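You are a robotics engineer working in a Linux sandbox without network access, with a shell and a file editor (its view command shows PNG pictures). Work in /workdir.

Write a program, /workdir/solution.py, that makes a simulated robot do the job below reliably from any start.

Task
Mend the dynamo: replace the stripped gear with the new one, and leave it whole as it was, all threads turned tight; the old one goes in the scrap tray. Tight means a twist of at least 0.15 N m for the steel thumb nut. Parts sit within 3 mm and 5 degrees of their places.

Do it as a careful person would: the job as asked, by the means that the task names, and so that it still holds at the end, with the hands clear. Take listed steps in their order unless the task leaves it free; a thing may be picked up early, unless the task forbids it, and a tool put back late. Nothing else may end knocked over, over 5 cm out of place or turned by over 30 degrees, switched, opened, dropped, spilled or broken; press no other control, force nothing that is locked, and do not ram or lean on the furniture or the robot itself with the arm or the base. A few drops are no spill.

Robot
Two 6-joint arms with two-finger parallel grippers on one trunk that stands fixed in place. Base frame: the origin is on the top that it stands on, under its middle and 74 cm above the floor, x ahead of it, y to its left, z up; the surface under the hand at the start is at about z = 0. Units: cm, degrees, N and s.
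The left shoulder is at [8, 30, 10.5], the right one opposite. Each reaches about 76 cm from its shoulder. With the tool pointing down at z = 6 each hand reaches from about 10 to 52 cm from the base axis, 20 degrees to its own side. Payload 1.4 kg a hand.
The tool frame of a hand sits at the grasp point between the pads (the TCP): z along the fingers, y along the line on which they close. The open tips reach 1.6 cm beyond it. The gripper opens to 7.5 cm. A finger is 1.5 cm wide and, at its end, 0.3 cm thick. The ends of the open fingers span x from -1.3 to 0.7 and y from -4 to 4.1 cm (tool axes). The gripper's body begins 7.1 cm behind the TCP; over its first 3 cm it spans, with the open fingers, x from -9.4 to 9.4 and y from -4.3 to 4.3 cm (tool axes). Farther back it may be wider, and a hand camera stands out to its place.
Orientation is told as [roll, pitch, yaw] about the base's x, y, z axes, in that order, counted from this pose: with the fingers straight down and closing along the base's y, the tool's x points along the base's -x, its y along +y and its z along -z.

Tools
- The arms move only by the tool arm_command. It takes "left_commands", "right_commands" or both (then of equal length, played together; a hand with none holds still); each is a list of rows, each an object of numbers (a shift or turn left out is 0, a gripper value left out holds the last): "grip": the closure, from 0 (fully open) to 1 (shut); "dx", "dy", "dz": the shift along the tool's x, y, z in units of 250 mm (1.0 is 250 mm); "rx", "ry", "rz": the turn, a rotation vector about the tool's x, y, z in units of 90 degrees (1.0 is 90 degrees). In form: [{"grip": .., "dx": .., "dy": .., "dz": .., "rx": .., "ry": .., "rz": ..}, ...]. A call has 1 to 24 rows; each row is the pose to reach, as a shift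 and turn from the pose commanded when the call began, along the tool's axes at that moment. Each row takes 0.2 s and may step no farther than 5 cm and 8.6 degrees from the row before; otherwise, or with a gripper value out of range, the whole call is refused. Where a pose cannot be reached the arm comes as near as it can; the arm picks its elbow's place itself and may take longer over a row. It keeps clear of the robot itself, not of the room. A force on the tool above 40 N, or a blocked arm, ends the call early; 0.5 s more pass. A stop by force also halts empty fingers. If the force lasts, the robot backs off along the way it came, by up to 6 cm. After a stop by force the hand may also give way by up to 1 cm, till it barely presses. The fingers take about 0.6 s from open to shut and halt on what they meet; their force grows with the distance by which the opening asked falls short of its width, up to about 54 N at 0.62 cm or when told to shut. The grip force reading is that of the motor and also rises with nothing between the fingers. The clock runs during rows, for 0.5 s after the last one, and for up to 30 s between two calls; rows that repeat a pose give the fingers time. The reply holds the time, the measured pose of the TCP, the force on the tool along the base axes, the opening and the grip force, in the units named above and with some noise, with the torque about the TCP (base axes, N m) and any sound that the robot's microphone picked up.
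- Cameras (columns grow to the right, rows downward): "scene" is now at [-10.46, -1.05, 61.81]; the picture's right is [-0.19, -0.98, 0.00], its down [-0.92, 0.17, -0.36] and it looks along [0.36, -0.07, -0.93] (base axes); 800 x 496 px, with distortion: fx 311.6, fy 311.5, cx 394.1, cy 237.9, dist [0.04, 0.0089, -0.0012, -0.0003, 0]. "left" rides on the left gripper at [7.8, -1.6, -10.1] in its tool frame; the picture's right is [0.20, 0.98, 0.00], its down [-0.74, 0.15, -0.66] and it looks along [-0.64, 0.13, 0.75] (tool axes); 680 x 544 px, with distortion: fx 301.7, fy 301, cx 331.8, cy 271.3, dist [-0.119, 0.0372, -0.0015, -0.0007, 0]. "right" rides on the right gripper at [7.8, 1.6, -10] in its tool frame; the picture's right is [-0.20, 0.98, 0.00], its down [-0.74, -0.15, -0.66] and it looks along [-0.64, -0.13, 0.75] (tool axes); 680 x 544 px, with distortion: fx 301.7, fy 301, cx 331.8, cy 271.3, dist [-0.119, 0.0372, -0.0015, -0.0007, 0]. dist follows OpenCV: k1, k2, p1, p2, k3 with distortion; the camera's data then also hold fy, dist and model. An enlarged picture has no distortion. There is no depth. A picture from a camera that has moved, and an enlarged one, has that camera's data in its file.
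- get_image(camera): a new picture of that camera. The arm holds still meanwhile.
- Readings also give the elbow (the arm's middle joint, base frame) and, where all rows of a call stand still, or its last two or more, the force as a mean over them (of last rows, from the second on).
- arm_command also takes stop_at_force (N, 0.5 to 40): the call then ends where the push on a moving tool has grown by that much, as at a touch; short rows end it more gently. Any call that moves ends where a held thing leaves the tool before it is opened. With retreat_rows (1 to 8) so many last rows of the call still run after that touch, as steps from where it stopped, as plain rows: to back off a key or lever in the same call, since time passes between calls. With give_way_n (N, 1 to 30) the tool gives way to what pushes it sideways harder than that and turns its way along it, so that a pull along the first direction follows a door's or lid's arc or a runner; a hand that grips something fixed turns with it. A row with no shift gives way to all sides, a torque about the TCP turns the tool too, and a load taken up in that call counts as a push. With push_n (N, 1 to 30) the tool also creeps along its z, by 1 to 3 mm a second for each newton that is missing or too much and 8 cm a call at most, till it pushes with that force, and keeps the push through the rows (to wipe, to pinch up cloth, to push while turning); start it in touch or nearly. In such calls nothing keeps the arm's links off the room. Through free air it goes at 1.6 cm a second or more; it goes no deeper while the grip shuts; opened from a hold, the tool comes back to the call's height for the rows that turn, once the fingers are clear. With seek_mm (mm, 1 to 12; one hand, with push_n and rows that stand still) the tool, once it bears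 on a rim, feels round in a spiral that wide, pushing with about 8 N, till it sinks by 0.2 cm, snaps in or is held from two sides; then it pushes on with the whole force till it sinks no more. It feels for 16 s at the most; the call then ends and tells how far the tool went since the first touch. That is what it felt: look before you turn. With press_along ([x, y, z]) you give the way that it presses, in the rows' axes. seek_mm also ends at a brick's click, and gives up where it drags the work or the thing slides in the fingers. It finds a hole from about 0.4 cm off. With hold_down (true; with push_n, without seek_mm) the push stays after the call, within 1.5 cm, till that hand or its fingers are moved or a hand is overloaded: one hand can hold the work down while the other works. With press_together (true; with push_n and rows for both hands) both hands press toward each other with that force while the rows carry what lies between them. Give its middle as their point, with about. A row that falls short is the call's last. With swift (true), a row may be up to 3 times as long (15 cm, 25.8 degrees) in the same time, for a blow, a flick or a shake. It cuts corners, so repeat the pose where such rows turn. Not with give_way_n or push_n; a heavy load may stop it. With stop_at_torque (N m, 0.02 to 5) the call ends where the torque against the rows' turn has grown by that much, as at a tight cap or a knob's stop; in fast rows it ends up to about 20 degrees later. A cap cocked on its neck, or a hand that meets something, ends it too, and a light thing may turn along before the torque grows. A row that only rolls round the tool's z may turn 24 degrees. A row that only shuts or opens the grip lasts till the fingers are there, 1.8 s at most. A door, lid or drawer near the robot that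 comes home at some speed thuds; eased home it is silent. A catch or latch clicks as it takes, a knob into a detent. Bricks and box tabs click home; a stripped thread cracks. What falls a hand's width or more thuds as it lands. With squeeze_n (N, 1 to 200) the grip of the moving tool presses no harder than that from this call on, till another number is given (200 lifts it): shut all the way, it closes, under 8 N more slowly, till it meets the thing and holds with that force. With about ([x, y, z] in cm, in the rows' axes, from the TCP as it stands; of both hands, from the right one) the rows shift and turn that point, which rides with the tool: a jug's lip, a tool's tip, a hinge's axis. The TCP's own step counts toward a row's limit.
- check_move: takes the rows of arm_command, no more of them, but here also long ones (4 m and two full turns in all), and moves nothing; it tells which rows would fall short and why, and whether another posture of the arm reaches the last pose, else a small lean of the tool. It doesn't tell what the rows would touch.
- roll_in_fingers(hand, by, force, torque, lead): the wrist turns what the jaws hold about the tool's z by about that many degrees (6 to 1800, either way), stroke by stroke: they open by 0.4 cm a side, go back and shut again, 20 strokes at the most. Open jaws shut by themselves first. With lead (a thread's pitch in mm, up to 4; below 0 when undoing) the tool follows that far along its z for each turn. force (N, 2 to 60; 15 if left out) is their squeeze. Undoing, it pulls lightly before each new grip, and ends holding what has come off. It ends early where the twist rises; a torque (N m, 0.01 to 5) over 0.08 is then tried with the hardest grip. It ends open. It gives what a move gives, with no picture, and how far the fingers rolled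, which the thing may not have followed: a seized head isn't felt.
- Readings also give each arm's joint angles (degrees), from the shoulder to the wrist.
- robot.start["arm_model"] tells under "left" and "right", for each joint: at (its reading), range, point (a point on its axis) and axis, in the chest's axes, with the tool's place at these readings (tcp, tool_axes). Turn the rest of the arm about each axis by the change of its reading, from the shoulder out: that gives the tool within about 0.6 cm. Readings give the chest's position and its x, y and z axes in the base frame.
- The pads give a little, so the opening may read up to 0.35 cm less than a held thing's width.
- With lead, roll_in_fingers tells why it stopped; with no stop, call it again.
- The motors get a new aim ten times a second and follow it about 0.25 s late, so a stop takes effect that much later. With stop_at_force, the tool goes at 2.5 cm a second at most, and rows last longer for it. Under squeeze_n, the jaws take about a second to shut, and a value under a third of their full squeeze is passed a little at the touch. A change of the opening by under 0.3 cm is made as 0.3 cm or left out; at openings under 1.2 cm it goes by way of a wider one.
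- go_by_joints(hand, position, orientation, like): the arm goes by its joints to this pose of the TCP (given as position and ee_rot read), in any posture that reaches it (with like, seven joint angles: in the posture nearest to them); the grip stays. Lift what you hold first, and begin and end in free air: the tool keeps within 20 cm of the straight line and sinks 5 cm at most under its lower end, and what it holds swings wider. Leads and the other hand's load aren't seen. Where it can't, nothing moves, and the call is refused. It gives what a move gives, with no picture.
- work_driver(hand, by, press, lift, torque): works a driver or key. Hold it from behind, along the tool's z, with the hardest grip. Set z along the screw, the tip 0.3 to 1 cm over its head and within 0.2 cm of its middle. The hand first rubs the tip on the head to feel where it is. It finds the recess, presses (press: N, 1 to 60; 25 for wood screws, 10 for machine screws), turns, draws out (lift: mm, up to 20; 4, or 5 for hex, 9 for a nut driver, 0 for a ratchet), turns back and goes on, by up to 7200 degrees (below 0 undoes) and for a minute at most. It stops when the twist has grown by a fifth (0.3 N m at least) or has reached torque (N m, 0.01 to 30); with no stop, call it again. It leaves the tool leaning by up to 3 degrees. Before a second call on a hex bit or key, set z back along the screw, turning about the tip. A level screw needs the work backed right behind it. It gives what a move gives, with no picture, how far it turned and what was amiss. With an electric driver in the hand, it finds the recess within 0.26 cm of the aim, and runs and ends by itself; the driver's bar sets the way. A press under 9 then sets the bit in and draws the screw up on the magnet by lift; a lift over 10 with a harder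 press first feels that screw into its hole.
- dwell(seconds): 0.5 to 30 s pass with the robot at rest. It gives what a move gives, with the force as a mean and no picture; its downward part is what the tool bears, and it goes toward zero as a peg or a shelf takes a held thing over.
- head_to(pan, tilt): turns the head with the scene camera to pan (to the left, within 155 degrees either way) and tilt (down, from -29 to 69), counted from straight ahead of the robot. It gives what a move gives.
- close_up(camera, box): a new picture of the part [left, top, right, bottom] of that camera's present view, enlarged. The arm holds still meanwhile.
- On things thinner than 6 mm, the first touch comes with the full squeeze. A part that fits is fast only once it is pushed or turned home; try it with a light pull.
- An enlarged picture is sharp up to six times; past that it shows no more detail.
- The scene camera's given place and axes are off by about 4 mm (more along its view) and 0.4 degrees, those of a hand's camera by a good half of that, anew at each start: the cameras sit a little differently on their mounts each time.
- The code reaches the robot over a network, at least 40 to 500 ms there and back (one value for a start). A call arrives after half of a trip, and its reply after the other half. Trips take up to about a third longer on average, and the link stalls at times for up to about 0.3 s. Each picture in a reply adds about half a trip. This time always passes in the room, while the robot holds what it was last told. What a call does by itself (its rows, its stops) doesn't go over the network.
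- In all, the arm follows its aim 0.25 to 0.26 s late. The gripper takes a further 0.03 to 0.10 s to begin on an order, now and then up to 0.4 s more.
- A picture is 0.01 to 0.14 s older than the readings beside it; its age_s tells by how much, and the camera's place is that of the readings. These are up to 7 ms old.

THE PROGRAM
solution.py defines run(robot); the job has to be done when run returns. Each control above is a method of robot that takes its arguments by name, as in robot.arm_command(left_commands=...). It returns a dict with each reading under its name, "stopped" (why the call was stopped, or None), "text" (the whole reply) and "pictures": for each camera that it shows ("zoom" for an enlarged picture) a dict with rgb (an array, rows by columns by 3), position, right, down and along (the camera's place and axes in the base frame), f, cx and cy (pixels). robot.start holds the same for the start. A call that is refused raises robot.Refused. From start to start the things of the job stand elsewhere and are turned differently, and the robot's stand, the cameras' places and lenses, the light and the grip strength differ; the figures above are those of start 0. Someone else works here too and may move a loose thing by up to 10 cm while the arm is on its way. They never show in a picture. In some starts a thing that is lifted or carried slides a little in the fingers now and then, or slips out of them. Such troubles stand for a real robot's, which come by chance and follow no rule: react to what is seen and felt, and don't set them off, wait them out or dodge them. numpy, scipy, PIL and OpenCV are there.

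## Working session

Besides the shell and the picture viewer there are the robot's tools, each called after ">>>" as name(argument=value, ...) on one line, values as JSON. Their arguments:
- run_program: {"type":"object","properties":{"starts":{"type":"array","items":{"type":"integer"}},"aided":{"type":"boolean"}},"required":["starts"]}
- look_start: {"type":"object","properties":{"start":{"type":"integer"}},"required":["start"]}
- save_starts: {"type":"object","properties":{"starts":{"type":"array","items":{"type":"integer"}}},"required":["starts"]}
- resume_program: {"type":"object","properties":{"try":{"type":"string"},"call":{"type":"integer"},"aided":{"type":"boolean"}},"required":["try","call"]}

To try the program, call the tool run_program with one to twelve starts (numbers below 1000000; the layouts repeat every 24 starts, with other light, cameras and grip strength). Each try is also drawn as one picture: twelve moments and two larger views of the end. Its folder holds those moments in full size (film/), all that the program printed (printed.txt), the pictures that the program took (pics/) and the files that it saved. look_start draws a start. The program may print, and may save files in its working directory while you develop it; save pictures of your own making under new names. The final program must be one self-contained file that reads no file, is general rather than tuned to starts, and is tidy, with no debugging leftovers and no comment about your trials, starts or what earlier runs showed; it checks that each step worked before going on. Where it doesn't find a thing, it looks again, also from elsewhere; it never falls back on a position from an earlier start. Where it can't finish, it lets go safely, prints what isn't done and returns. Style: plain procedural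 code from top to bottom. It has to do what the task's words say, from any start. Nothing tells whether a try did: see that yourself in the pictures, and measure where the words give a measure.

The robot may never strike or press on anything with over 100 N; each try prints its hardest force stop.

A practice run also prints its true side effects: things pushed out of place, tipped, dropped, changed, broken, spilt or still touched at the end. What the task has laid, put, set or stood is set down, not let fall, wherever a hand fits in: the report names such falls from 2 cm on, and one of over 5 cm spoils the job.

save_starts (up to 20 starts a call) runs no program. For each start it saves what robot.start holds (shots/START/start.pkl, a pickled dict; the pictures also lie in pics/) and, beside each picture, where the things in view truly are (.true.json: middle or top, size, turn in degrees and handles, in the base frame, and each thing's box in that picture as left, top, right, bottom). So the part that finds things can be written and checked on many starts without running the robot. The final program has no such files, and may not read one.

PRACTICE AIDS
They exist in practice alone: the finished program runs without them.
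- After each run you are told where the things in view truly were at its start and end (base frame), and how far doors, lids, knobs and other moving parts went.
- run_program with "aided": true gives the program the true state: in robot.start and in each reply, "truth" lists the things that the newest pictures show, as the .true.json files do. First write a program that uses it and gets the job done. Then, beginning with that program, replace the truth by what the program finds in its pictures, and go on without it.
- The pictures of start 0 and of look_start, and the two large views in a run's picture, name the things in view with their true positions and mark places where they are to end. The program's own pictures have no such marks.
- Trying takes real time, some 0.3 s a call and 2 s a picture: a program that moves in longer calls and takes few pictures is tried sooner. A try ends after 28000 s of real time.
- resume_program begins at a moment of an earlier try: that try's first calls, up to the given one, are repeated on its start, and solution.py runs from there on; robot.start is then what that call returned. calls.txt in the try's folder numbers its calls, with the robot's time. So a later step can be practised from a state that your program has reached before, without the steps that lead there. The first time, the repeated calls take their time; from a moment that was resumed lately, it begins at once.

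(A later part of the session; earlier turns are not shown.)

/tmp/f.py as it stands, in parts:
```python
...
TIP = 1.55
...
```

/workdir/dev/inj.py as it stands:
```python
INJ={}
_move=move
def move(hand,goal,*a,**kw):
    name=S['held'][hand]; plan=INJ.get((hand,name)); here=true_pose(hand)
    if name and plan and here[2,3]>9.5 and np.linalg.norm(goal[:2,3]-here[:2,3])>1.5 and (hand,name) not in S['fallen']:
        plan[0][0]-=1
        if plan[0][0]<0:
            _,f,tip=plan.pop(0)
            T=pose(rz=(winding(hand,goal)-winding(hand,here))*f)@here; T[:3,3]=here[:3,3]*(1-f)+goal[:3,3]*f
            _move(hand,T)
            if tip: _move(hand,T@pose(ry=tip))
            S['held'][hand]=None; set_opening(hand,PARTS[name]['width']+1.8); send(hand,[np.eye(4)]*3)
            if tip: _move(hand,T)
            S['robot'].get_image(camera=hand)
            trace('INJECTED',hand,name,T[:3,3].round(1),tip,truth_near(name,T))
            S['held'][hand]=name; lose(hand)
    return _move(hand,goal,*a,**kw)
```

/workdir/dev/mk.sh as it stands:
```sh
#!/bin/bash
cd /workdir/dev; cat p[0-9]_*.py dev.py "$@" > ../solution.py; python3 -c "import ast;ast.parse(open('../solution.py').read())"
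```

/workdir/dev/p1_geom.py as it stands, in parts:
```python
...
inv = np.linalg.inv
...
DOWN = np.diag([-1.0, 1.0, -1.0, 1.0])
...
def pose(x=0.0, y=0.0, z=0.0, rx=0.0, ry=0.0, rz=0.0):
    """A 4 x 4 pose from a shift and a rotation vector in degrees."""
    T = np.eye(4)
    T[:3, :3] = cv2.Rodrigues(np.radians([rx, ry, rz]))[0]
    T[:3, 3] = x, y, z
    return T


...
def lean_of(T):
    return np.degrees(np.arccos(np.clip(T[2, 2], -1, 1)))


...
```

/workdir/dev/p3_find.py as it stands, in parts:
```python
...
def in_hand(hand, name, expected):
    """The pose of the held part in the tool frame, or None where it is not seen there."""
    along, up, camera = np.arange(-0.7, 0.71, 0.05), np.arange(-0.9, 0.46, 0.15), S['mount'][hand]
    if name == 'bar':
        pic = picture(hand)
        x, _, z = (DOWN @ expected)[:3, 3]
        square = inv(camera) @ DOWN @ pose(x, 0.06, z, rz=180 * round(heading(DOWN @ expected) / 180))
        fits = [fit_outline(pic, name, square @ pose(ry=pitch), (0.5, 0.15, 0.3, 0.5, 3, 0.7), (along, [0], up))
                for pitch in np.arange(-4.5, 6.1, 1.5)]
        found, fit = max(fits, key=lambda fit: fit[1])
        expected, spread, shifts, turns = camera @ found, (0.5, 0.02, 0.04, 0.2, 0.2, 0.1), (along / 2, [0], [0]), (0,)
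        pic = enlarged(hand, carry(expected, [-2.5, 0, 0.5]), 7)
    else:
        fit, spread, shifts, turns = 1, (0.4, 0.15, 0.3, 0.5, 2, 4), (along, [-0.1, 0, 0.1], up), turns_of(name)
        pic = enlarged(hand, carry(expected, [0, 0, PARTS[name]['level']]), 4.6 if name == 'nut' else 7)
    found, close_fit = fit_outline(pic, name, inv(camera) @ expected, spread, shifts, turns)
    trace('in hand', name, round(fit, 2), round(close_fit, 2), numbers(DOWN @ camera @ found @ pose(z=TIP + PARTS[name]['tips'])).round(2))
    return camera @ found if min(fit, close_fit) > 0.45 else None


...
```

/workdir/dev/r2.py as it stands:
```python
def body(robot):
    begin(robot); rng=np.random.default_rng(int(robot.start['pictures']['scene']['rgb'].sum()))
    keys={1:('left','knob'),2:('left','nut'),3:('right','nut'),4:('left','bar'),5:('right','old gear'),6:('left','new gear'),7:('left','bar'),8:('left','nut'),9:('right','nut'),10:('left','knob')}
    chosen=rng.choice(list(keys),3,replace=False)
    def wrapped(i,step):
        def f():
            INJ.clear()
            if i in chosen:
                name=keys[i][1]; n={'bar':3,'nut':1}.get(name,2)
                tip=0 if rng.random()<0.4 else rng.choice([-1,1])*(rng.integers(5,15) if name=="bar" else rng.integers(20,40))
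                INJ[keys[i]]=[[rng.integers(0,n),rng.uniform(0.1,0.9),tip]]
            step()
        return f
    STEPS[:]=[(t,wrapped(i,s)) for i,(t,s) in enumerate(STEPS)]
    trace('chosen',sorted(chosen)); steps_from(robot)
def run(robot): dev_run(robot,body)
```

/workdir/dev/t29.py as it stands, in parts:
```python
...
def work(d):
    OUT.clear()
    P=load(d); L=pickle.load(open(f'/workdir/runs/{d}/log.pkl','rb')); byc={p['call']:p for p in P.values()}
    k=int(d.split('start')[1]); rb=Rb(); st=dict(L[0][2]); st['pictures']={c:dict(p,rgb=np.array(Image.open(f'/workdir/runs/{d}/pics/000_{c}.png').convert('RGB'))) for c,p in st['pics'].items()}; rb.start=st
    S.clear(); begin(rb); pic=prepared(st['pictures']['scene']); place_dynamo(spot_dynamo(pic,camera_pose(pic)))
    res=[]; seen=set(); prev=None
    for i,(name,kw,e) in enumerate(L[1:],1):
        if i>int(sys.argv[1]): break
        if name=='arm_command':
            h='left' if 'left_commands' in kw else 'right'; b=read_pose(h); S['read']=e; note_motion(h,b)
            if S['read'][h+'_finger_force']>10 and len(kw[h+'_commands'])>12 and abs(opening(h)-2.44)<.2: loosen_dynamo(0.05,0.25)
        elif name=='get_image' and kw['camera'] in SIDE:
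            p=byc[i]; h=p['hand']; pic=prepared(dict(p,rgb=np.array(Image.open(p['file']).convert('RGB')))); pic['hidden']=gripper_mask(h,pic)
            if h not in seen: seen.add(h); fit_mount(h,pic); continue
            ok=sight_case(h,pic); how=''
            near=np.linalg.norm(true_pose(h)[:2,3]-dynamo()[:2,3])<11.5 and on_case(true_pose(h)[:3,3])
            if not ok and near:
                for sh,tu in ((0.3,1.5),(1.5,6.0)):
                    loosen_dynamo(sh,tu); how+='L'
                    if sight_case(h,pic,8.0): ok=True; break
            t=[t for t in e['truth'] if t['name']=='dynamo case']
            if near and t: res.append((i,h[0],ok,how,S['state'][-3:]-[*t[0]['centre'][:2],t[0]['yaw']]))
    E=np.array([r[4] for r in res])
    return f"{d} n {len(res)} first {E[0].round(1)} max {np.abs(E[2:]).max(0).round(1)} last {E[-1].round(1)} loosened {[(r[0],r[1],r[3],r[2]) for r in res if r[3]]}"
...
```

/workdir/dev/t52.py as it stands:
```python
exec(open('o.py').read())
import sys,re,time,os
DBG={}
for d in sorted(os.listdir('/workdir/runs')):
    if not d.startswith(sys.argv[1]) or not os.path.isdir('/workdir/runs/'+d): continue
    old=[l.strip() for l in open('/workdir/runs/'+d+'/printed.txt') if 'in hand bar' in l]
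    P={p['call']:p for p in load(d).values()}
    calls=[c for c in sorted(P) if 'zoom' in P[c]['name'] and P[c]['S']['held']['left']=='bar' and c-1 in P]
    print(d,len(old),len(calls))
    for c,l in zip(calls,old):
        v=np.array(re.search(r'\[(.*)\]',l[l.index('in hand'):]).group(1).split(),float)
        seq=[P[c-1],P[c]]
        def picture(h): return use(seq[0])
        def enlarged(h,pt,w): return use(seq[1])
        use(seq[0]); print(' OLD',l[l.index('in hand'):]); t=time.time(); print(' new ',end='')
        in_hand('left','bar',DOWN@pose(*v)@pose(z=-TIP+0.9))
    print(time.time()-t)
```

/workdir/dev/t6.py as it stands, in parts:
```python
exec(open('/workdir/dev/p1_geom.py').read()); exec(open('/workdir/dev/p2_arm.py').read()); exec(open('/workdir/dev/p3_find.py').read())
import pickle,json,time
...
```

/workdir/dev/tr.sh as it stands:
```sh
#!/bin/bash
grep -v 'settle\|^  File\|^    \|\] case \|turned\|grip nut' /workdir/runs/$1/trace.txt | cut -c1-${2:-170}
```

```bash
cd /workdir/dev; sed -i 's#/printed.txt#/trace.txt#' t52.py; python3 t52.py 046
```

```text
046_start1 4 4
 OLD in hand bar 0.97 0.94 [0.03 0.07 0.06 0.01 1.02 0.12]
 new in hand bar 0.97 0.94 [0.03 0.07 0.06 0.01 1.02 0.12]
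 OLD in hand bar 0.79 0.82 [0.01 0.06 0.09 0.01 1.31 0.15]
 new in hand bar 0.8 0.82 [ 0.01  0.06  0.09 -0.01  1.33  0.15]
 OLD in hand bar 0.84 0.91 [0.01 0.06 0.09 0.01 1.32 0.14]
 new in hand bar 0.84 0.89 [ 0.01  0.06  0.1  -0.01  1.19  0.09]
 OLD in hand bar 0.82 0.8 [ 0.01  0.06  0.1  -0.17  0.85  0.06]
 new in hand bar 0.82 0.78 [ 0.01  0.05  0.11 -0.2   0.81  0.05]
0.2623558044433594
046_start15 4 4
 OLD in hand bar 0.93 0.82 [ 0.63  0.06 -0.25 -0.19  1.56  0.25]
 new in hand bar 0.93 0.82 [ 0.63  0.06 -0.25 -0.18  1.55  0.26]
 OLD in hand bar 0.84 0.79 [ 0.63  0.05 -0.99 -0.19  2.64  0.18]
 new in hand bar 0.84 0.79 [ 0.64  0.05 -1.    0.02  2.62  0.17]
 OLD in hand bar 0.89 0.73 [ 0.63  0.05 -1.   -0.12  2.6   0.16]
 new in hand bar 0.89 0.73 [ 0.63  0.05 -1.    0.04  2.57  0.15]
 OLD in hand bar 0.88 0.7 [ 0.62  0.05 -1.23 -0.17  2.82  0.21]
 new in hand bar 0.88 0.7 [ 0.63  0.05 -1.24 -0.05  2.8   0.2 ]
0.2561807632446289
046_start2 4 4
 OLD in hand bar 0.99 0.94 [-0.01  0.06  0.   -0.02  1.25  0.26]
 new in hand bar 0.99 0.94 [-0.01  0.06  0.   -0.02  1.25  0.26]
 OLD in hand bar 0.89 0.68 [-0.04  0.04  0.07  0.06  1.43  0.29]
 new in hand bar 0.89 0.68 [-0.04  0.04  0.07  0.07  1.43  0.29]
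 OLD in hand bar 0.88 0.77 [-0.04  0.04  0.06  0.03  1.4   0.25]
 new in hand bar 0.88 0.77 [-0.04  0.04  0.06 -0.    1.4   0.25]
 OLD in hand bar 0.84 0.78 [-0.03  0.04  0.06 -0.08  1.46  0.26]
 new in hand bar 0.84 0.78 [-0.03  0.04  0.06 -0.1   1.46  0.26]
0.2634131908416748
046_start24 4 4
 OLD in hand bar 0.96 0.95 [-0.05  0.08  0.11  0.01  0.06  0.19]
 new in hand bar 0.96 0.95 [-0.05  0.08  0.11  0.02  0.06  0.19]
 OLD in hand bar 0.88 0.92 [-0.07  0.07  0.15 -0.15  0.25  0.2 ]
 new in hand bar 0.88 0.92 [-0.07  0.07  0.15 -0.16  0.25  0.2 ]
 OLD in hand bar 0.86 0.97 [-0.07  0.07  0.14 -0.2   0.31  0.21]
 new in hand bar 0.86 0.97 [-0.07  0.07  0.14 -0.08  0.3   0.2 ]
 OLD in hand bar 0.87 0.86 [-0.07  0.07  0.15 -0.21  0.27  0.17]
 new in hand bar 0.87 0.86 [-0.07  0.07  0.15 -0.05  0.25  0.17]
0.2858572006225586
046_start28 8 8
 OLD in hand bar 0.72 0.81 [ 0.03  0.01  0.1  -0.1  -0.99 -0.65]
 new in hand bar 0.93 0.89 [ 0.01  0.05 -0.02 -0.12  1.5   0.03]
 OLD in hand bar 0.65 0.71 [ 0.    0.01  0.15 -0.35 -0.84 -0.62]
 new in hand bar 0.84 0.83 [-0.    0.05  0.01 -0.17  1.6   0.06]
 OLD in hand bar 0.66 0.7 [ 0.01  0.01  0.15 -0.36 -0.94 -0.68]
 new in hand bar 0.89 0.83 [-0.01  0.04  0.02 -0.19  1.56  0.03]
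 OLD in hand bar 0.66 0.71 [ 0.02  0.    0.18 -0.46 -0.6  -0.9 ]
 new in hand bar 0.9 0.85 [ 0.01  0.05  0.02 -0.16  2.47  0.04]
 OLD in hand bar 0.64 0.65 [ 0.03  0.    0.18 -0.42 -0.69 -0.97]
 new in hand bar 0.89 0.85 [ 0.    0.05  0.03 -0.19  2.52 -0.  ]
 OLD in hand bar 0.83 0.85 [-0.02  0.05 -0.   -0.48 -0.64 -0.02]
 new in hand bar 0.85 0.85 [-0.01  0.05 -0.02 -0.07 -0.52  0.01]
 OLD in hand bar 0.87 0.85 [-0.02  0.05 -0.   -0.56 -0.67 -0.01]
 new in hand bar 0.85 0.86 [-0.02  0.05 -0.01 -0.13 -0.72 -0.02]
 OLD in hand bar 0.84 0.77 [-0.02  0.05  0.01 -0.59 -0.74  0.01]
 new in hand bar 0.84 0.78 [-0.02  0.05  0.   -0.1  -0.79  0.01]
0.2582736015319824
046_start57 4 4
 OLD in hand bar 0.98 0.88 [ 0.03  0.06 -0.01  0.02  0.74  0.17]
 new in hand bar 0.98 0.88 [ 0.03  0.06 -0.01  0.02  0.74  0.17]
 OLD in hand bar 0.81 0.85 [ 0.    0.06  0.03 -0.11  1.    0.23]
 new in hand bar 0.81 0.86 [ 0.    0.06  0.03 -0.12  1.    0.23]
 OLD in hand bar 0.87 0.91 [-0.    0.05  0.04 -0.13  1.01  0.17]
 new in hand bar 0.87 0.91 [-0.    0.05  0.04 -0.03  1.01  0.17]
 OLD in hand bar 0.86 0.77 [-0.    0.06  0.05 -0.22  1.12  0.2 ]
 new in hand bar 0.86 0.76 [-0.    0.06  0.05 -0.12  1.12  0.2 ]
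0.26442885398864746
046_start62 4 4
 OLD in hand bar 0.95 0.95 [-0.08  0.07  0.05  0.13  0.48  0.2 ]
 new in hand bar 0.95 0.95 [-0.08  0.07  0.05  0.13  0.48  0.2 ]
 OLD in hand bar 0.92 0.92 [-0.1   0.07  0.07  0.09  0.63  0.18]
 new in hand bar 0.92 0.92 [-0.1   0.07  0.07 -0.01  0.64  0.18]
 OLD in hand bar 0.91 0.94 [-0.1   0.07  0.07  0.16  0.58  0.17]
 new in hand bar 0.9 0.94 [-0.1   0.07  0.07  0.09  0.59  0.17]
 OLD in hand bar 0.9 0.82 [-0.09  0.07  0.06  0.11  0.41  0.12]
 new in hand bar 0.9 0.82 [-0.09  0.07  0.07 -0.04  0.41  0.12]
0.3044447898864746
046_start65 4 4
 OLD in hand bar 0.92 0.91 [ 0.04  0.06  0.06  0.02  0.78 -0.46]
 new in hand bar 0.96 0.89 [ 0.04  0.06  0.06  0.03  0.88 -0.43]
 OLD in hand bar 0.9 0.82 [ 0.01  0.05  0.1   0.06  1.27 -0.4 ]
 new in hand bar 0.91 0.82 [ 0.01  0.05  0.1   0.11  1.35 -0.38]
 OLD in hand bar 0.8 0.85 [ 0.01  0.05  0.1   0.03  1.34 -0.37]
 new in hand bar 0.86 0.79 [-0.    0.04  0.14 -0.18  0.72 -0.51]
 OLD in hand bar 0.88 0.76 [ 0.01  0.05  0.1  -0.09  1.87 -0.31]
 new in hand bar 0.88 0.76 [ 0.01  0.05  0.1  -0.12  1.87 -0.31]
0.3387577533721924
046_start67 10 10
 OLD in hand bar 0.9 0.88 [ 0.11  0.04  0.15 -0.22  0.36 -0.45]
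 new in hand bar 0.97 0.94 [ 0.12  0.07  0.06 -0.09  1.73 -0.02]
 OLD in hand bar 0.82 0.59 [ 0.08  0.02  0.24 -0.36  0.67 -0.41]
 new in hand bar 0.82 0.62 [ 0.08  0.02  0.24 -0.18  0.66 -0.42]
 OLD in hand bar 0.84 0.71 [ 0.05  0.02  0.25 -0.45  0.57 -0.41]
 new in hand bar 0.88 0.81 [ 0.08  0.05  0.13 -0.02  2.    0.01]
 OLD in hand bar 0.61 0.57 [ 0.05  0.03  0.38 -0.52  1.19 -0.23]
 new in hand bar 0.92 0.84 [ 0.1   0.05  0.14 -0.08  4.16  0.05]
 OLD in hand bar 0.7 0.61 [ 0.05  0.    0.34 -0.63  2.03 -0.6 ]
 new in hand bar 0.91 0.79 [ 0.09  0.05  0.15 -0.    4.12  0.05]
 OLD in hand bar 0.63 0.53 [ 0.11  0.01  0.44 -0.81  1.58 -0.65]
 new in hand bar 0.91 0.84 [0.1  0.05 0.16 0.   5.15 0.06]
 OLD in hand bar 0.72 0.61 [ 0.15  0.01  0.33 -0.89  1.37 -1.19]
 new in hand bar 0.89 0.75 [ 0.09  0.05  0.17 -0.03  5.16  0.05]
 OLD in hand bar 0.83 0.72 [ 0.06  0.03  0.23 -0.97  0.6  -0.3 ]
 new in hand bar 0.88 0.82 [0.08 0.05 0.13 0.02 1.77 0.01]
 OLD in hand bar 0.81 0.76 [ 0.07  0.03  0.23 -1.14  0.7  -0.27]
 new in hand bar 0.88 0.83 [ 0.08  0.05  0.12 -0.03  1.78  0.03]
 OLD in hand bar 0.85 0.77 [ 0.07  0.05  0.19 -1.28  0.36 -0.08]
 new in hand bar 0.85 0.76 [ 0.08  0.04  0.16 -0.33  0.28 -0.11]
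0.32145071029663086
046_start77 4 4
 OLD in hand bar 0.96 0.98 [-0.01  0.08  0.01 -0.17 -0.01 -0.03]
 new in hand bar 0.96 0.98 [-0.01  0.08  0.01 -0.16 -0.01 -0.03]
 OLD in hand bar 0.84 0.91 [-0.03  0.08  0.04 -0.33  0.16 -0.  ]
 new in hand bar 0.84 0.88 [-0.02  0.08  0.04 -0.18  0.15 -0.  ]
 OLD in hand bar 0.87 0.94 [-0.03  0.08  0.05 -0.47  0.19 -0.01]
 new in hand bar 0.88 0.77 [-0.04  0.07  0.13 -0.21 -1.07 -0.2 ]
 OLD in hand bar 0.92 0.79 [-0.03  0.08  0.06 -0.69  0.35 -0.01]
 new in hand bar 0.92 0.79 [-0.02  0.08  0.05 -0.3   0.34 -0.03]
0.3247218132019043
```

```bash
cd /workdir/dev; python3 - <<'E'
s=open('p3_find.py').read()
s=s.replace("""        found, fit = max(fits, key=lambda fit: fit[1])
        expected, spread""","""        found, fit = max(fits, key=lambda fit: fit[1] - 0.025 * lean_of(inv(expected) @ camera @ fit[0]))
        expected, spread""")
open('p3_find.py','w').write(s)
s=open('t52.py').read()
s=s.replace("    for c,l in zip(calls,old):","    prev=None\n    for c,l in zip(calls,old):").replace("in_hand('left','bar',DOWN@pose(*v)@pose(z=-TIP+0.9))","prev=in_hand('left','bar',DOWN@pose(*v[:3])@pose(z=-TIP+0.9) if prev is None else prev)").replace("print(' OLD',l[l.index('in hand'):]); ","")
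open('t52.py','w').write(s)
E
python3 t52.py 046 | cut -c18-
```

```text
0.97 0.94 [0.03 0.07 0.06 0.01 1.02 0.12]
0.8 0.82 [ 0.01  0.06  0.09 -0.01  1.32  0.15]
0.84 0.91 [ 0.01  0.06  0.09 -0.02  1.35  0.15]
0.82 0.8 [ 0.01  0.06  0.1  -0.18  0.85  0.07]
8

0.93 0.82 [ 0.63  0.06 -0.25 -0.18  1.55  0.26]
0.84 0.79 [ 0.64  0.05 -1.   -0.02  2.62  0.17]
0.89 0.73 [ 0.63  0.05 -1.    0.05  2.59  0.15]
0.88 0.7 [ 0.63  0.05 -1.24 -0.06  2.81  0.2 ]
95

0.99 0.94 [-0.01  0.06  0.   -0.02  1.25  0.27]
0.89 0.68 [-0.04  0.04  0.07  0.07  1.42  0.29]
0.88 0.77 [-0.04  0.04  0.06 -0.01  1.4   0.25]
0.84 0.78 [-0.03  0.04  0.06 -0.09  1.46  0.26]
45

0.96 0.95 [-0.05  0.08  0.11  0.02  0.06  0.19]
0.89 0.92 [-0.07  0.07  0.15 -0.16  0.25  0.2 ]
0.86 0.97 [-0.07  0.07  0.14 -0.08  0.3   0.2 ]
0.87 0.86 [-0.07  0.07  0.15 -0.05  0.25  0.17]
04

0.93 0.89 [ 0.01  0.05 -0.02 -0.12  1.5   0.03]
0.84 0.83 [-0.    0.05  0.01 -0.17  1.6   0.05]
0.89 0.83 [-0.01  0.04  0.02 -0.18  1.55  0.03]
0.9 0.85 [ 0.01  0.05  0.02 -0.15  2.47  0.04]
0.89 0.85 [ 0.    0.05  0.03 -0.18  2.52 -0.  ]
0.88 0.85 [-0.02  0.05 -0.01 -0.14 -0.59 -0.  ]
0.85 0.86 [-0.02  0.05 -0.01 -0.13 -0.71 -0.02]
0.84 0.78 [-0.02  0.05 -0.   -0.11 -0.77  0.01]
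06

0.98 0.88 [ 0.03  0.06 -0.01  0.02  0.74  0.17]
0.81 0.86 [ 0.    0.06  0.03 -0.12  1.    0.23]
0.87 0.91 [-0.    0.05  0.04 -0.07  1.07  0.18]
0.86 0.76 [-0.    0.06  0.05 -0.12  1.11  0.2 ]
6

0.95 0.95 [-0.08  0.07  0.05  0.13  0.48  0.2 ]
0.93 0.92 [-0.1   0.07  0.07 -0.03  0.65  0.18]
0.9 0.94 [-0.1   0.07  0.07  0.09  0.59  0.17]
0.9 0.82 [-0.09  0.07  0.07 -0.04  0.41  0.12]
13

0.95 0.89 [ 0.04  0.06  0.06 -0.02  0.93 -0.42]
0.9 0.82 [ 0.01  0.05  0.1   0.02  1.28 -0.4 ]
0.85 0.79 [-0.    0.04  0.14 -0.17  0.72 -0.51]
0.87 0.76 [ 0.01  0.05  0.1  -0.13  1.88 -0.31]
2

0.98 0.94 [ 0.12  0.07  0.06 -0.07  1.73 -0.03]
0.81 0.73 [ 0.09  0.05  0.13 -0.06  2.01  0.04]
0.88 0.81 [ 0.08  0.05  0.13 -0.02  2.    0.01]
0.92 0.84 [ 0.1   0.06  0.14 -0.07  4.17  0.06]
0.91 0.8 [ 0.1   0.05  0.15 -0.05  4.17  0.07]
0.91 0.84 [0.1  0.05 0.16 0.02 5.15 0.06]
0.89 0.75 [ 0.09  0.05  0.17 -0.02  5.16  0.05]
0.88 0.82 [0.08 0.05 0.13 0.02 1.77 0.01]
0.88 0.83 [ 0.08  0.05  0.12 -0.04  1.78  0.03]
0.85 0.76 [ 0.08  0.04  0.16 -0.33  0.27 -0.11]
73

0.96 0.98 [-0.01  0.08  0.01 -0.16 -0.01 -0.03]
0.85 0.88 [-0.02  0.08  0.04 -0.2   0.16 -0.  ]
0.86 0.94 [-0.03  0.08  0.05 -0.19  0.17 -0.02]
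0.92 0.79 [-0.02  0.08  0.05 -0.3   0.34 -0.03]
9
```

```bash
cd /workdir/dev; ./mk.sh inj.py r2.py
```

```text
(no output)
```

>>> run_program(starts=[3,5,7,9,11,13,16,18], aided=true)

```text
start 3: the program ran to its end; ended at 668 s after 371 calls; force stops 0; side effects: none; picture: runs/047_start3/film.png
truly, at the start (base frame, cm): dynamo case middle [17.7, 8.6, 3.6], turned -104.0 degrees; large gear middle [18.5, 12.0, 5.7], turned -104.0 degrees; new gear middle [21.0, 31.0, 1.3], turned 90.0 degrees; cover bar middle [17.7, 8.6, 6.2], turned -104.0 degrees; steel thumb nut middle [20.0, 18.4, 7.2], turned -104.0 degrees; steel thumb nut middle [15.3, -1.1, 7.2], turned -104.0 degrees; hand knob middle [18.5, 12.0, 7.8], turned -104.0 degrees; stripped gear middle [17.4, 7.1, 4.9], turned -95.0 degrees; scrap tray inside top [22.5, -14.9, 0.4], turned -89.0 degrees; spares tray middle [21.0, 31.0, 0.6], turned -90.0 degrees; scrap tray middle [22.5, -14.9, 1.2], turned -89.0 degrees; dynamo leaflet middle [40.3, 2.1, 13.3], turned -92.0 degrees; tape measure middle [65.0, -43.0, 3.3], turned -70.0 degrees; offcut bin middle [62.0, -58.0, 6.3], turned -90.0 degrees; orange t-shirt middle [28.9, 64.7, 3.1], its own corners (two of the hem, then the upper outer ends) [[32.1, 65.8, 0.9], [29.5, 66.5, 0.1], [23.1, 73.3, 0.1], [31.6, 54.7, 0.2]], the middle of its top edge [24.5, 63.0, 0.2], 21% lying open; magnifying glass middle [63.0, 66.0, 0.9], turned -65.0 degrees
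truly, at the end (base frame, cm): dynamo case middle [17.9, 8.9, 3.6], turned -104.0 degrees; large gear middle [18.7, 12.3, 5.7], turned -104.0 degrees; new gear middle [21.0, 31.0, 1.3], turned 90.0 degrees; cover bar middle [17.9, 8.9, 6.2], turned -104.0 degrees; steel thumb nut middle [25.7, 44.1, 1.3], turned 49.0 degrees; steel thumb nut middle [15.4, -0.8, 7.2], turned -104.0 degrees; stripped gear middle [17.6, 7.4, 4.9], turned -95.0 degrees; scrap tray inside top [22.5, -14.9, 0.4], turned -89.0 degrees; scrap tray middle [22.5, -14.9, 1.2], turned -89.0 degrees; orange t-shirt middle [28.9, 64.7, 3.0], its own corners (two of the hem, then the upper outer ends) [[32.1, 65.8, 0.9], [29.5, 66.5, 0.1], [23.1, 73.3, 0.1], [31.6, 54.7, 0.2]], the middle of its top edge [24.5, 63.0, 0.2], 21% lying open; tape measure middle [65.0, -43.0, 3.3], turned -70.0 degrees; spares tray middle [21.0, 31.0, 0.6], turned -90.0 degrees; dynamo leaflet middle [42.0, 1.9, 13.3], turned -92.0 degrees; offcut bin middle [62.0, -58.0, 6.3], turned -90.0 degrees
the nut has slipped out of the left hand
the nut has slipped out of the left hand
FAILED 2 taking the left nut off the nut is not to be found

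start 5: the program ran to its end; ended at 951 s after 498 calls; force stops 0; side effects: none; picture: runs/047_start5/film.png
truly, at the start (base frame, cm): dynamo case middle [18.4, 9.3, 3.6], turned -77.0 degrees; large gear middle [17.7, 12.7, 5.7], turned -77.0 degrees; new gear middle [21.0, 31.0, 1.3], turned 90.0 degrees; cover bar middle [18.4, 9.3, 6.2], turned -77.0 degrees; steel thumb nut middle [16.2, 19.1, 7.2], turned -77.0 degrees; steel thumb nut middle [20.7, -0.4, 7.2], turned -77.0 degrees; hand knob middle [17.7, 12.7, 7.8], turned -77.0 degrees; stripped gear middle [18.9, 7.9, 4.9], turned -68.0 degrees; scrap tray inside top [16.9, -11.8, 0.4], turned -3.0 degrees; spares tray middle [21.0, 31.0, 0.6], turned -90.0 degrees; dynamo leaflet middle [40.1, -1.9, 13.3], turned -89.0 degrees; tape measure middle [65.0, -43.0, 3.3], turned -70.0 degrees; scrap tray middle [16.9, -11.8, 1.2], turned -3.0 degrees; offcut bin middle [62.0, -58.0, 6.3], turned -90.0 degrees; orange t-shirt middle [28.9, 64.7, 3.1], its own corners (two of the hem, then the upper outer ends) [[32.1, 65.8, 0.9], [29.5, 66.5, 0.1], [23.1, 73.3, 0.1], [31.6, 54.7, 0.2]], the middle of its top edge [24.5, 63.0, 0.2], 21% lying open; magnifying glass middle [63.0, 66.0, 0.9], turned -65.0 degrees
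truly, at the end (base frame, cm): dynamo case middle [17.6, 9.5, 3.6], turned -73.0 degrees; large gear middle [16.6, 12.8, 5.7], turned -73.0 degrees; new gear middle [18.0, 8.0, 4.9], turned -46.0 degrees; cover bar middle [17.6, 9.5, 6.2], turned -73.0 degrees; steel thumb nut middle [25.6, 43.1, 1.3], turned -131.0 degrees; steel thumb nut middle [23.8, 1.7, 4.5], turned -44.0 degrees; hand knob middle [20.7, 52.6, 1.1], turned 0.0 degrees; stripped gear middle [16.6, -12.4, 1.3], turned -130.0 degrees; scrap tray inside top [16.9, -11.8, 0.4], turned -3.0 degrees; orange t-shirt middle [28.9, 64.7, 3.1], its own corners (two of the hem, then the upper outer ends) [[32.1, 65.8, 0.9], [29.5, 66.5, 0.1], [23.1, 73.3, 0.1], [31.6, 54.7, 0.2]], the middle of its top edge [24.5, 63.0, 0.2], 21% lying open; scrap tray middle [16.9, -11.8, 1.2], turned -3.0 degrees; spares tray middle [21.0, 31.0, 0.6], turned -90.0 degrees; dynamo leaflet middle [40.1, -1.9, 13.3], turned -89.0 degrees
the bar has slipped out of the left hand
the nut has slipped out of the left hand
FAILED 8 screwing the left nut tight the nut is not to be found

start 7: the program ran to its end; ended at 800 s after 498 calls; force stops 0; side effects: none; picture: runs/047_start7/film.png
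truly, at the start (base frame, cm): dynamo case middle [18.4, 7.0, 3.6], turned -83.0 degrees; large gear middle [18.0, 10.5, 5.7], turned -83.0 degrees; new gear middle [21.0, 31.0, 1.3], turned 90.0 degrees; cover bar middle [18.4, 7.0, 6.2], turned -83.0 degrees; steel thumb nut middle [17.2, 17.0, 7.2], turned -83.0 degrees; steel thumb nut middle [19.7, -2.9, 7.2], turned -83.0 degrees; hand knob middle [18.0, 10.5, 7.8], turned -83.0 degrees; stripped gear middle [18.8, 5.6, 4.9], turned -74.0 degrees; scrap tray inside top [21.2, -20.2, 0.4], turned -92.0 degrees; spares tray middle [21.0, 31.0, 0.6], turned -90.0 degrees; scrap tray middle [21.2, -20.2, 1.2], turned -92.0 degrees; orange t-shirt middle [28.9, 64.7, 3.1], its own corners (two of the hem, then the upper outer ends) [[32.1, 65.8, 0.9], [29.5, 66.5, 0.1], [23.1, 73.3, 0.1], [31.6, 54.7, 0.2]], the middle of its top edge [24.5, 63.0, 0.2], 21% lying open; tape measure middle [65.0, -43.0, 3.3], turned -70.0 degrees; dynamo leaflet middle [39.9, 6.9, 13.3], turned -87.0 degrees; magnifying glass middle [63.0, 66.0, 0.9], turned -65.0 degrees; offcut bin middle [62.0, -58.0, 6.3], turned -90.0 degrees
truly, at the end (base frame, cm): dynamo case middle [18.2, 7.2, 3.6], turned -82.0 degrees; large gear middle [17.7, 10.7, 5.7], turned -82.0 degrees; small gear middle [18.9, 2.7, 4.9], turned -81.0 degrees; new gear middle [20.5, 0.3, 5.6], turned -32.0 degrees; cover bar middle [26.4, 48.0, 1.7], turned -45.0 degrees; steel thumb nut middle [20.2, 16.7, 4.5], turned 148.0 degrees; steel thumb nut middle [23.3, -1.3, 4.5], turned -50.0 degrees; stripped gear middle [20.9, -19.9, 1.3], turned 156.0 degrees; scrap tray inside top [21.2, -20.2, 0.4], turned -92.0 degrees; scrap tray middle [21.2, -20.2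, 1.2], turned -92.0 degrees; dynamo leaflet middle [41.7, 7.1, 13.3], turned -90.0 degrees; spares tray middle [21.0, 31.0, 0.6], turned -90.0 degrees
the nut has slipped out of the left hand
the new gear has slipped out of the left hand
FAILED 6 fitting the new gear the new gear is out of reach

start 9: the program ran to its end; ended at 1063 s after 667 calls; force stops 0; side effects: none; picture: runs/047_start9/film.png
truly, at the start (base frame, cm): dynamo case middle [19.2, 5.2, 3.6], turned -110.0 degrees; large gear middle [20.4, 8.5, 5.7], turned -110.0 degrees; new gear middle [21.0, 31.0, 1.3], turned 90.0 degrees; cover bar middle [19.2, 5.2, 6.2], turned -110.0 degrees; steel thumb nut middle [22.6, 14.6, 7.2], turned -110.0 degrees; steel thumb nut middle [15.8, -4.2, 7.2], turned -110.0 degrees; hand knob middle [20.4, 8.5, 7.8], turned -110.0 degrees; stripped gear middle [18.8, 3.8, 4.9], turned -101.0 degrees; scrap tray inside top [21.9, -22.3, 0.4], turned -85.0 degrees; spares tray middle [21.0, 31.0, 0.6], turned -90.0 degrees; scrap tray middle [21.9, -22.3, 1.2], turned -85.0 degrees; dynamo leaflet middle [40.0, 7.0, 13.3], turned -90.0 degrees; tape measure middle [65.0, -43.0, 3.3], turned -70.0 degrees; orange t-shirt middle [28.9, 64.7, 3.1], its own corners (two of the hem, then the upper outer ends) [[32.1, 65.8, 0.9], [29.5, 66.5, 0.1], [23.1, 73.3, 0.1], [31.6, 54.7, 0.2]], the middle of its top edge [24.5, 63.0, 0.2], 21% lying open; offcut bin middle [62.0, -58.0, 6.3], turned -90.0 degrees
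truly, at the end (base frame, cm): dynamo case middle [19.3, 5.4, 3.6], turned -112.0 degrees; large gear middle [20.6, 8.6, 5.7], turned -114.0 degrees; new gear middle [18.7, 4.0, 4.9], turned -84.0 degrees; cover bar middle [19.3, 5.4, 6.2], turned -112.0 degrees; steel thumb nut middle [23.1, 14.6, 7.2], turned 162.0 degrees; steel thumb nut middle [15.5, -3.9, 7.2], turned 81.0 degrees; hand knob middle [20.6, 8.6, 7.8], turned -142.0 degrees; stripped gear middle [21.4, -22.6, 1.3], turned 148.0 degrees; scrap tray inside top [21.9, -22.3, 0.4], turned -85.0 degrees; spares tray middle [21.0, 31.0, 0.6], turned -90.0 degrees; scrap tray middle [21.9, -22.3, 1.2], turned -85.0 degrees; dynamo leaflet middle [40.0, 7.0, 13.3], turned -90.0 degrees; orange t-shirt middle [28.9, 64.6, 3.0], its own corners (two of the hem, then the upper outer ends) [[32.1, 65.8, 0.9], [29.5, 66.5, 0.1], [23.1, 73.3, 0.1], [31.6, 54.7, 0.2]], the middle of its top edge [24.5, 63.0, 0.2], 21% lying open
the new gear has slipped out of the left hand
the nut has slipped out of the left hand
the knob has slipped out of the left hand
ALL DONE

start 11: the program ran to its end; ended at 1381 s after 744 calls; force stops 0; side effects: none; picture: runs/047_start11/film.png
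truly, at the start (base frame, cm): dynamo case middle [15.2, 6.7, 3.6], turned -93.0 degrees; large gear middle [15.4, 10.2, 5.7], turned -93.0 degrees; new gear middle [21.0, 31.0, 1.3], turned 90.0 degrees; cover bar middle [15.2, 6.7, 6.2], turned -93.0 degrees; steel thumb nut middle [15.7, 16.7, 7.2], turned -93.0 degrees; steel thumb nut middle [14.8, -3.3, 7.2], turned -93.0 degrees; hand knob middle [15.4, 10.2, 7.8], turned -93.0 degrees; stripped gear middle [15.3, 5.2, 4.9], turned -84.0 degrees; scrap tray inside top [21.0, -17.5, 0.4], turned -90.0 degrees; spares tray middle [21.0, 31.0, 0.6], turned -90.0 degrees; dynamo leaflet middle [38.5, 7.7, 13.3], turned -92.0 degrees; scrap tray middle [21.0, -17.5, 1.2], turned -90.0 degrees; tape measure middle [65.0, -43.0, 3.3], turned -70.0 degrees; offcut bin middle [62.0, -58.0, 6.3], turned -90.0 degrees; orange t-shirt middle [28.9, 64.7, 3.1], its own corners (two of the hem, then the upper outer ends) [[32.1, 65.8, 0.9], [29.5, 66.5, 0.1], [23.1, 73.3, 0.1], [31.6, 54.7, 0.2]], the middle of its top edge [24.5, 63.0, 0.2], 21% lying open
truly, at the end (base frame, cm): dynamo case middle [15.3, 7.2, 3.6], turned -93.0 degrees; large gear middle [15.6, 10.7, 5.7], turned -93.0 degrees; small gear middle [15.1, 2.7, 4.9], turned -93.0 degrees; new gear middle [15.3, 5.7, 4.9], turned -49.0 degrees; cover bar middle [15.4, 7.3, 6.2], turned -93.0 degrees; steel thumb nut middle [15.9, 17.2, 7.2], turned -38.0 degrees; steel thumb nut middle [21.4, -9.5, 1.3], turned 43.0 degrees; hand knob middle [21.9, 54.9, 1.1], turned 106.0 degrees; stripped gear middle [20.6, -18.2, 1.3], turned -153.0 degrees; scrap tray inside top [21.0, -17.5, 0.4], turned -90.0 degrees; spares tray middle [21.0, 30.9, 0.6],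 turned -90.0 degrees; scrap tray middle [21.0, -17.5, 1.2], turned -90.0 degrees; dynamo leaflet middle [38.7, 7.6, 13.3], turned -92.0 degrees; orange t-shirt middle [28.9, 64.7, 3.1], its own corners (two of the hem, then the upper outer ends) [[32.1, 65.8, 0.9], [29.5, 66.5, 0.1], [23.1, 73.3, 0.1], [31.6, 54.7, 0.2]], the middle of its top edge [24.5, 63.0, 0.2], 21% lying open
the knob has slipped out of the left hand
the bar has slipped out of the left hand
the nut has slipped out of the right hand
FAILED 9 screwing the right nut tight the nut is out of reach

start 13: the program ran to its end; ended at 582 s after 272 calls; force stops 0; side effects: none; picture: runs/047_start13/film.png
truly, at the start (base frame, cm): dynamo case middle [21.1, 6.0, 3.6], turned -82.0 degrees; large gear middle [20.7, 9.5, 5.7], turned -82.0 degrees; new gear middle [21.0, 31.0, 1.3], turned 90.0 degrees; cover bar middle [21.1, 6.0, 6.2], turned -82.0 degrees; steel thumb nut middle [19.7, 15.9, 7.2], turned -82.0 degrees; steel thumb nut middle [22.5, -3.9, 7.2], turned -82.0 degrees; hand knob middle [20.7, 9.5, 7.8], turned -82.0 degrees; stripped gear middle [21.5, 4.5, 4.9], turned -73.0 degrees; scrap tray inside top [21.6, -16.1, 0.4], turned -72.0 degrees; spares tray middle [21.0, 31.0, 0.6], turned -90.0 degrees; dynamo leaflet middle [40.0, 7.0, 13.3], turned -90.0 degrees; scrap tray middle [21.6, -16.1, 1.2], turned -72.0 degrees; tape measure middle [65.0, -43.0, 3.3], turned -70.0 degrees; orange t-shirt middle [28.9, 64.7, 3.1], its own corners (two of the hem, then the upper outer ends) [[32.1, 65.8, 0.9], [29.5, 66.5, 0.1], [23.1, 73.3, 0.1], [31.6, 54.7, 0.2]], the middle of its top edge [24.5, 63.0, 0.2], 21% lying open; offcut bin middle [62.0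, -58.0, 6.3], turned -90.0 degrees
truly, at the end (base frame, cm): dynamo case middle [21.0, 6.2, 3.6], turned -82.0 degrees; large gear middle [20.4, 9.6, 5.7], turned -82.0 degrees; new gear middle [21.0, 31.0, 1.3], turned 90.0 degrees; cover bar middle [21.0, 6.2, 6.2], turned -82.0 degrees; steel thumb nut middle [23.1, 15.5, 4.5], turned -92.0 degrees; steel thumb nut middle [28.4, -0.1, 1.3], turned 129.0 degrees; hand knob middle [21.5, 53.3, 1.1], turned -1.0 degrees; stripped gear middle [21.3, 4.7, 4.9], turned -73.0 degrees; scrap tray inside top [21.6, -16.1, 0.4], turned -72.0 degrees; spares tray middle [21.0, 31.0, 0.6], turned -90.0 degrees; dynamo leaflet middle [40.0, 7.0, 13.3], turned -90.0 degrees; scrap tray middle [21.6, -16.1, 1.2], turned -72.0 degrees; orange t-shirt middle [28.9, 64.7, 3.0], its own corners (two of the hem, then the upper outer ends) [[32.1, 65.8, 0.9], [29.5, 66.5, 0.1], [23.1, 73.3, 0.1], [31.6, 54.7, 0.2]], the middle of its top edge [24.5, 63.0, 0.2], 21% lying open
the nut has slipped out of the right hand
FAILED 3 taking the right nut off the nut is not to be found

start 16: the program ran to its end; ended at 1444 s after 830 calls; force stops 0; side effects: none; picture: runs/047_start16/film.png
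truly, at the start (base frame, cm): dynamo case middle [19.1, 6.8, 3.6], turned -76.0 degrees; large gear middle [18.2, 10.2, 5.7], turned -76.0 degrees; new gear middle [21.0, 31.0, 1.3], turned 90.0 degrees; cover bar middle [19.1, 6.8, 6.2], turned -76.0 degrees; steel thumb nut middle [16.6, 16.5, 7.2], turned -76.0 degrees; steel thumb nut middle [21.5, -2.9, 7.2], turned -76.0 degrees; hand knob middle [18.2, 10.2, 7.8], turned -76.0 degrees; stripped gear middle [19.6, 5.4, 4.9], turned -67.0 degrees; scrap tray inside top [22.3, -15.1, 0.4], turned -93.0 degrees; spares tray middle [21.0, 31.0, 0.6], turned -90.0 degrees; dynamo leaflet middle [40.2, 6.4, 13.3], turned -89.0 degrees; scrap tray middle [22.3, -15.1, 1.2], turned -93.0 degrees; tape measure middle [65.0, -43.0, 3.3], turned -70.0 degrees; orange t-shirt middle [28.9, 64.7, 3.1], its own corners (two of the hem, then the upper outer ends) [[32.1, 65.8, 0.9], [29.5, 66.5, 0.1], [23.1, 73.3, 0.1], [31.6, 54.7, 0.2]], the middle of its top edge [24.5, 63.0, 0.2], 21% lying open; offcut bin middle [62.0, -58.0, 6.3], turned -90.0 degrees
truly, at the end (base frame, cm): dynamo case middle [18.9, 6.8, 3.6], turned -77.0 degrees; large gear middle [18.1, 10.2, 5.7], turned -77.0 degrees; new gear middle [19.2, 5.3, 4.9], turned 129.0 degrees; cover bar middle [18.9, 6.9, 6.2], turned -77.0 degrees; steel thumb nut middle [16.7, 16.6, 7.2], turned -19.0 degrees; steel thumb nut middle [21.2, -2.9, 7.2], turned 78.0 degrees; hand knob middle [18.1, 10.2, 7.8], turned -107.0 degrees; stripped gear middle [22.3, -15.7, 1.3], turned -149.0 degrees; scrap tray inside top [22.3, -15.1, 0.4], turned -93.0 degrees; spares tray middle [21.0, 31.0, 0.6], turned -90.0 degrees; scrap tray middle [22.3, -15.1, 1.2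], turned -93.0 degrees; dynamo leaflet middle [40.2, 6.4, 13.3], turned -89.0 degrees; orange t-shirt middle [28.9, 64.6, 3.0], its own corners (two of the hem, then the upper outer ends) [[32.1, 65.8, 0.9], [29.5, 66.5, 0.1], [23.1, 73.3, 0.1], [31.6, 54.7, 0.2]], the middle of its top edge [24.5, 63.0, 0.2], 21% lying open
the bar has slipped out of the left hand
the new gear has slipped out of the left hand
the knob has slipped out of the left hand
ALL DONE

start 18: the program ran to its end; ended at 1101 s after 644 calls; force stops 0; side effects: none; picture: runs/047_start18/film.png
truly, at the start (base frame, cm): dynamo case middle [20.0, 9.0, 3.6], turned -97.0 degrees; large gear middle [20.4, 12.5, 5.7], turned -97.0 degrees; new gear middle [21.0, 31.0, 1.3], turned 90.0 degrees; cover bar middle [20.0, 9.0, 6.2], turned -97.0 degrees; steel thumb nut middle [21.2, 18.9, 7.2], turned -97.0 degrees; steel thumb nut middle [18.8, -0.9, 7.2], turned -97.0 degrees; hand knob middle [20.4, 12.5, 7.8], turned -97.0 degrees; stripped gear middle [19.9, 7.5, 4.9], turned -88.0 degrees; scrap tray inside top [21.0, -17.5, 0.4], turned -90.0 degrees; spares tray middle [21.0, 31.0, 0.6], turned -90.0 degrees; scrap tray middle [21.0, -17.5, 1.2], turned -90.0 degrees; dynamo leaflet middle [38.5, -1.2, 13.3], turned -89.0 degrees; tape measure middle [65.0, -43.0, 3.3], turned -70.0 degrees; offcut bin middle [62.0, -58.0, 6.3], turned -90.0 degrees; orange t-shirt middle [28.9, 64.7, 3.1], its own corners (two of the hem, then the upper outer ends) [[32.1, 65.8, 0.9], [29.5, 66.5, 0.1], [23.1, 73.3, 0.1], [31.6, 54.7, 0.2]], the middle of its top edge [24.5, 63.0, 0.2], 21% lying open; magnifying glass middle [63.0, 66.0, 0.9], turned -65.0 degrees
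truly, at the end (base frame, cm): dynamo case middle [20.0, 8.8, 3.6], turned -96.0 degrees; large gear middle [20.3, 12.3, 5.7], turned -95.0 degrees; new gear middle [19.8, 7.3, 4.9], turned -55.0 degrees; cover bar middle [20.0, 8.9, 6.2], turned -96.0 degrees; steel thumb nut middle [21.0, 18.8, 7.2], turned -74.0 degrees; steel thumb nut middle [18.9, -1.1, 7.2], turned 78.0 degrees; hand knob middle [20.3, 12.3, 7.8], turned 174.0 degrees; stripped gear middle [20.5, -18.4, 1.3], turned -152.0 degrees; scrap tray inside top [21.0, -17.5, 0.4], turned -90.0 degrees; spares tray middle [21.0, 31.0, 0.6], turned -90.0 degrees; scrap tray middle [21.0, -17.5, 1.2], turned -90.0 degrees; dynamo leaflet middle [38.5, -1.2, 13.3], turned -89.0 degrees; orange t-shirt middle [28.9, 64.7, 3.0], its own corners (two of the hem, then the upper outer ends) [[32.1, 65.8, 0.9], [29.5, 66.5, 0.1], [23.1, 73.3, 0.1], [31.6, 54.7, 0.2]], the middle of its top edge [24.5, 63.0, 0.2], 21% lying open
the knob has slipped out of the left hand
the bar has slipped out of the left hand
ALL DONE
```

```bash
cd /workdir/dev; for s in 3 5 13; do echo "#### $s"; ./tr.sh 047_start$s 190 | sed -n '/INJECTED.*nut/,$p' | grep -v "hover\|lower\|closely\|tips" | head -60; done
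```

```text
#### 3
[103 204s w276] INJECTED left nut [21.2 17.8 10.3] 37 ([29.6, 10.4, 0.7], 180)
[109 213s w284] on axis nut 0.08 [ 0.01 -0.01  0.72  0.01  0.02  0.  ]
[112 216s w288] on axis nut 0.05 [ 0.01 -0.01 -0.37  0.02  0.01 -0.  ]
[115 219s w292] on axis nut 0.08 [ 0.01  0.01 -0.22 -0.03  0.01 -0.  ]
[126 233s w311] inspect nut 0.01 [20.   16.8   4.15] 0 ([29.6, 10.4, 0.7], 180)
[137 253s w332] inspect nut 0.47 [29.78 10.1   0.4 ] 180 ([29.6, 10.4, 0.7], 180)
[142 262s w339]   closer [0. 0. 0.] [ 29.8  10.1   1.6   0.    0.  -69.9]
[145 269s w344]   missed
[156 284s w361] inspect nut 0.47 [29.7 10.1  0.4] 180 ([29.6, 10.4, 0.7], 180)
[161 294s w367]   closer [ 0.08 -0.08  0.  ] [ 29.7  10.1   1.6   0.    0.  -70. ]
[164 300s w372]   took 1.39 [  0.1  -0.    2.6  -0.1  -0.2 -70.5]
[168 309s w382] bare 0 1.0 [26. 44.  0.  0.  0.  0.]
[168 309s w382]   set at 180 [ 26.1  43.9   3.    0.   -0.  -40. ]
[184 336s w412] inspect nut 0.41 [26.16 43.84  0.6 ] 180 ([26.2, 44.0, 0.7], 180)
[190 348s w420]   closer [-0.08 -0.16  0.  ] [ 26.7  43.4   1.9  13.5  37.  -38.5]
[193 356s w425]   took 2.45 [ -0.2  -0.    1.6  13.7 -37.  -38.7]
[194 358s w427]   set at 101 [ 25.1  44.8   2.3 -14.  -38.3 -38.3]
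[211 385s w459] inspect nut 0.04 [25.87 43.81  1.4 ] 87 ([25.7, 44.1, 1.3], 90)
[222 404s w479] inspect nut -0.17 [15.42 48.99 -0.71] 0 ([25.7, 44.1, 1.3], 90)
[233 425s w501] inspect nut 0.06 [23.   52.56  3.02] 0 ([25.7, 44.1, 1.3], 90)
[244 447s w522] inspect nut -0.17 [18.57 48.93 -0.71] 0 ([25.7, 44.1, 1.3], 90)
[255 468s w544] inspect nut 0.01 [ 8.43 38.5   0.6 ] 0 ([25.7, 44.1, 1.3], 90)
[266 487s w567] inspect nut -0.19 [13.93 58.44 -0.71] 90 ([25.7, 44.1, 1.3], 90)
[268 491s w569]   grasp nut [ 0.    0.    1.95  0.    0.   53.  ]
[282 512s w589] inspect nut 0.33 [22.68 52.48  2.03] 0 ([25.7, 44.1, 1.3], 90)
[287 521s w595]   closer [0.56 0.24 0.  ] [22.7 52.5  3.1  0.   0.  53.4]
[290 528s w600]   took 2.58 [ -0.2  -0.3   1.5 -80.6 160.2   1.2]
[304 548s w622] inspect nut 0.02 [23.7  51.79  2.03] 90 ([25.7, 44.1, 1.3], 90)
[315 569s w644] inspect nut 0.03 [26.28 43.44  1.02] 93 ([25.7, 44.1, 1.3], 90)
[326 587s w666] inspect nut -0.17 [ 2.92 49.8  -0.71] 0 ([25.7, 44.1, 1.3], 90)
[343 617s w696] inspect nut 0.02 [ 8.39 38.92 -0.15] 0 ([25.7, 44.1, 1.3], 90)
[354 637s w719] inspect nut -0.16 [ 0.47 58.5  -0.2 ] 0 ([25.7, 44.1, 1.3], 90)
[367 660s w742] inspect nut -0.16 [ 0.72 50.7  -1.96] 0 ([25.7, 44.1, 1.3], 90)
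[367 660s w742] Traceback (most recent call last):
<run_path>.Trouble: the nut is not to be found

[367 660s w742] FAILED 2 taking the left nut off the nut is not to be found
#### 5
[368 712s w786] INJECTED left nut [16.9 19.5 10.6] -25 ([27.2, 22.0, 0.7], 180)
[374 720s w793] on axis nut 0.07 [ 0.01 -0.01  0.46  0.01  0.02  0.01]
[377 724s w797] on axis nut 0.05 [ 0.    0.   -0.   -0.03  0.04 -0.01]
[380 728s w801] on axis nut 0.06 [ 0.01  0.02 -0.18 -0.02  0.02 -0.  ]
[391 745s w820] inspect nut 0.06 [14.82 21.36  4.2 ] 82 ([27.2, 22.0, 0.7], 180)
[402 767s w841] inspect nut 0.44 [27.16 22.47  0.47] 180 ([27.2, 22.0, 0.7], 180)
[407 776s w847]   closer [ 0.   -0.08  0.  ] [ 27.2  22.5   1.7   0.    0.  -79.6]
[410 784s w851]   took 2.43 [ -0.   -0.    1.2  -0.   -0.  -79.8]
[414 794s w860] bare 0 1.0 [26. 44.  0.  0.  0.  0.]
[414 794s w860]   set at 180 [ 26.   44.    1.7  -0.    0.  -40. ]
[430 824s w888] inspect nut 0.42 [26.08 44.16  0.53] 180 ([26.1, 43.3, 0.7], 180)
[436 838s w899]   closer [-0.08 -0.08  0.  ] [ 26.6  43.7   1.9  13.5  37.  -38.5]
[439 847s w905]   took 2.43 [ -0.2   0.    1.5  13.6 -36.8 -38.4]
[440 849s w909]   set at 102 [ 25.1  44.7   2.3 -14.  -38.3 -38.3]
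[457 879s w955] inspect nut 0.01 [25.84 43.79  1.27] 90 ([25.6, 43.1, 1.3], 90)
[474 909s w995] inspect nut -0.09 [24.72 35.42  0.15] 0 ([25.6, 43.1, 1.3], 90)
[494 945s w1032] Traceback (most recent call last):
<run_path>.Trouble: the nut is not to be found

[494 945s w1032] FAILED 8 screwing the left nut tight the nut is not to be found
#### 13
[185 416s w537] INJECTED right nut [23.1 -3.7 10.4] 0 ([28.4, -0.1, 1.3], 90)
[191 424s w544] on axis nut 0.06 [-0.    0.01  0.42 -0.01  0.   -0.  ]
[194 427s w548] on axis nut 0.08 [-0.    0.01 -0.03 -0.02 -0.   -0.  ]
[197 432s w553] on axis nut 0.08 [-0.01 -0.01 -0.15  0.04  0.01  0.02]
[208 450s w574] inspect nut 0.07 [22.49 -5.42  4.2 ] 82 ([28.4, -0.1, 1.3], 90)
[221 474s w598] inspect nut 0.09 [20.25  9.4   5.63] 151 ([23.1, 15.5, 4.5], 0)
[232 498s w622] inspect nut 0.01 [ 31.83 -13.72   1.05] 90 ([28.4, -0.1, 1.3], 90)
[243 521s w645] inspect nut 0.08 [28.77  0.11  1.33] 87 ([28.4, -0.1, 1.3], 90)
[254 544s w671] inspect nut 0.03 [31.58 -4.39  1.15] 65 ([28.4, -0.1, 1.3], 90)
[268 572s w699] inspect nut -0.02 [18.24  7.46  7.32] 58 ([23.1, 15.5, 4.5], 0)
[268 572s w699] Traceback (most recent call last):
<run_path>.Trouble: the nut is not to be found

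[268 572s w699] FAILED 3 taking the right nut off the nut is not to be found
```

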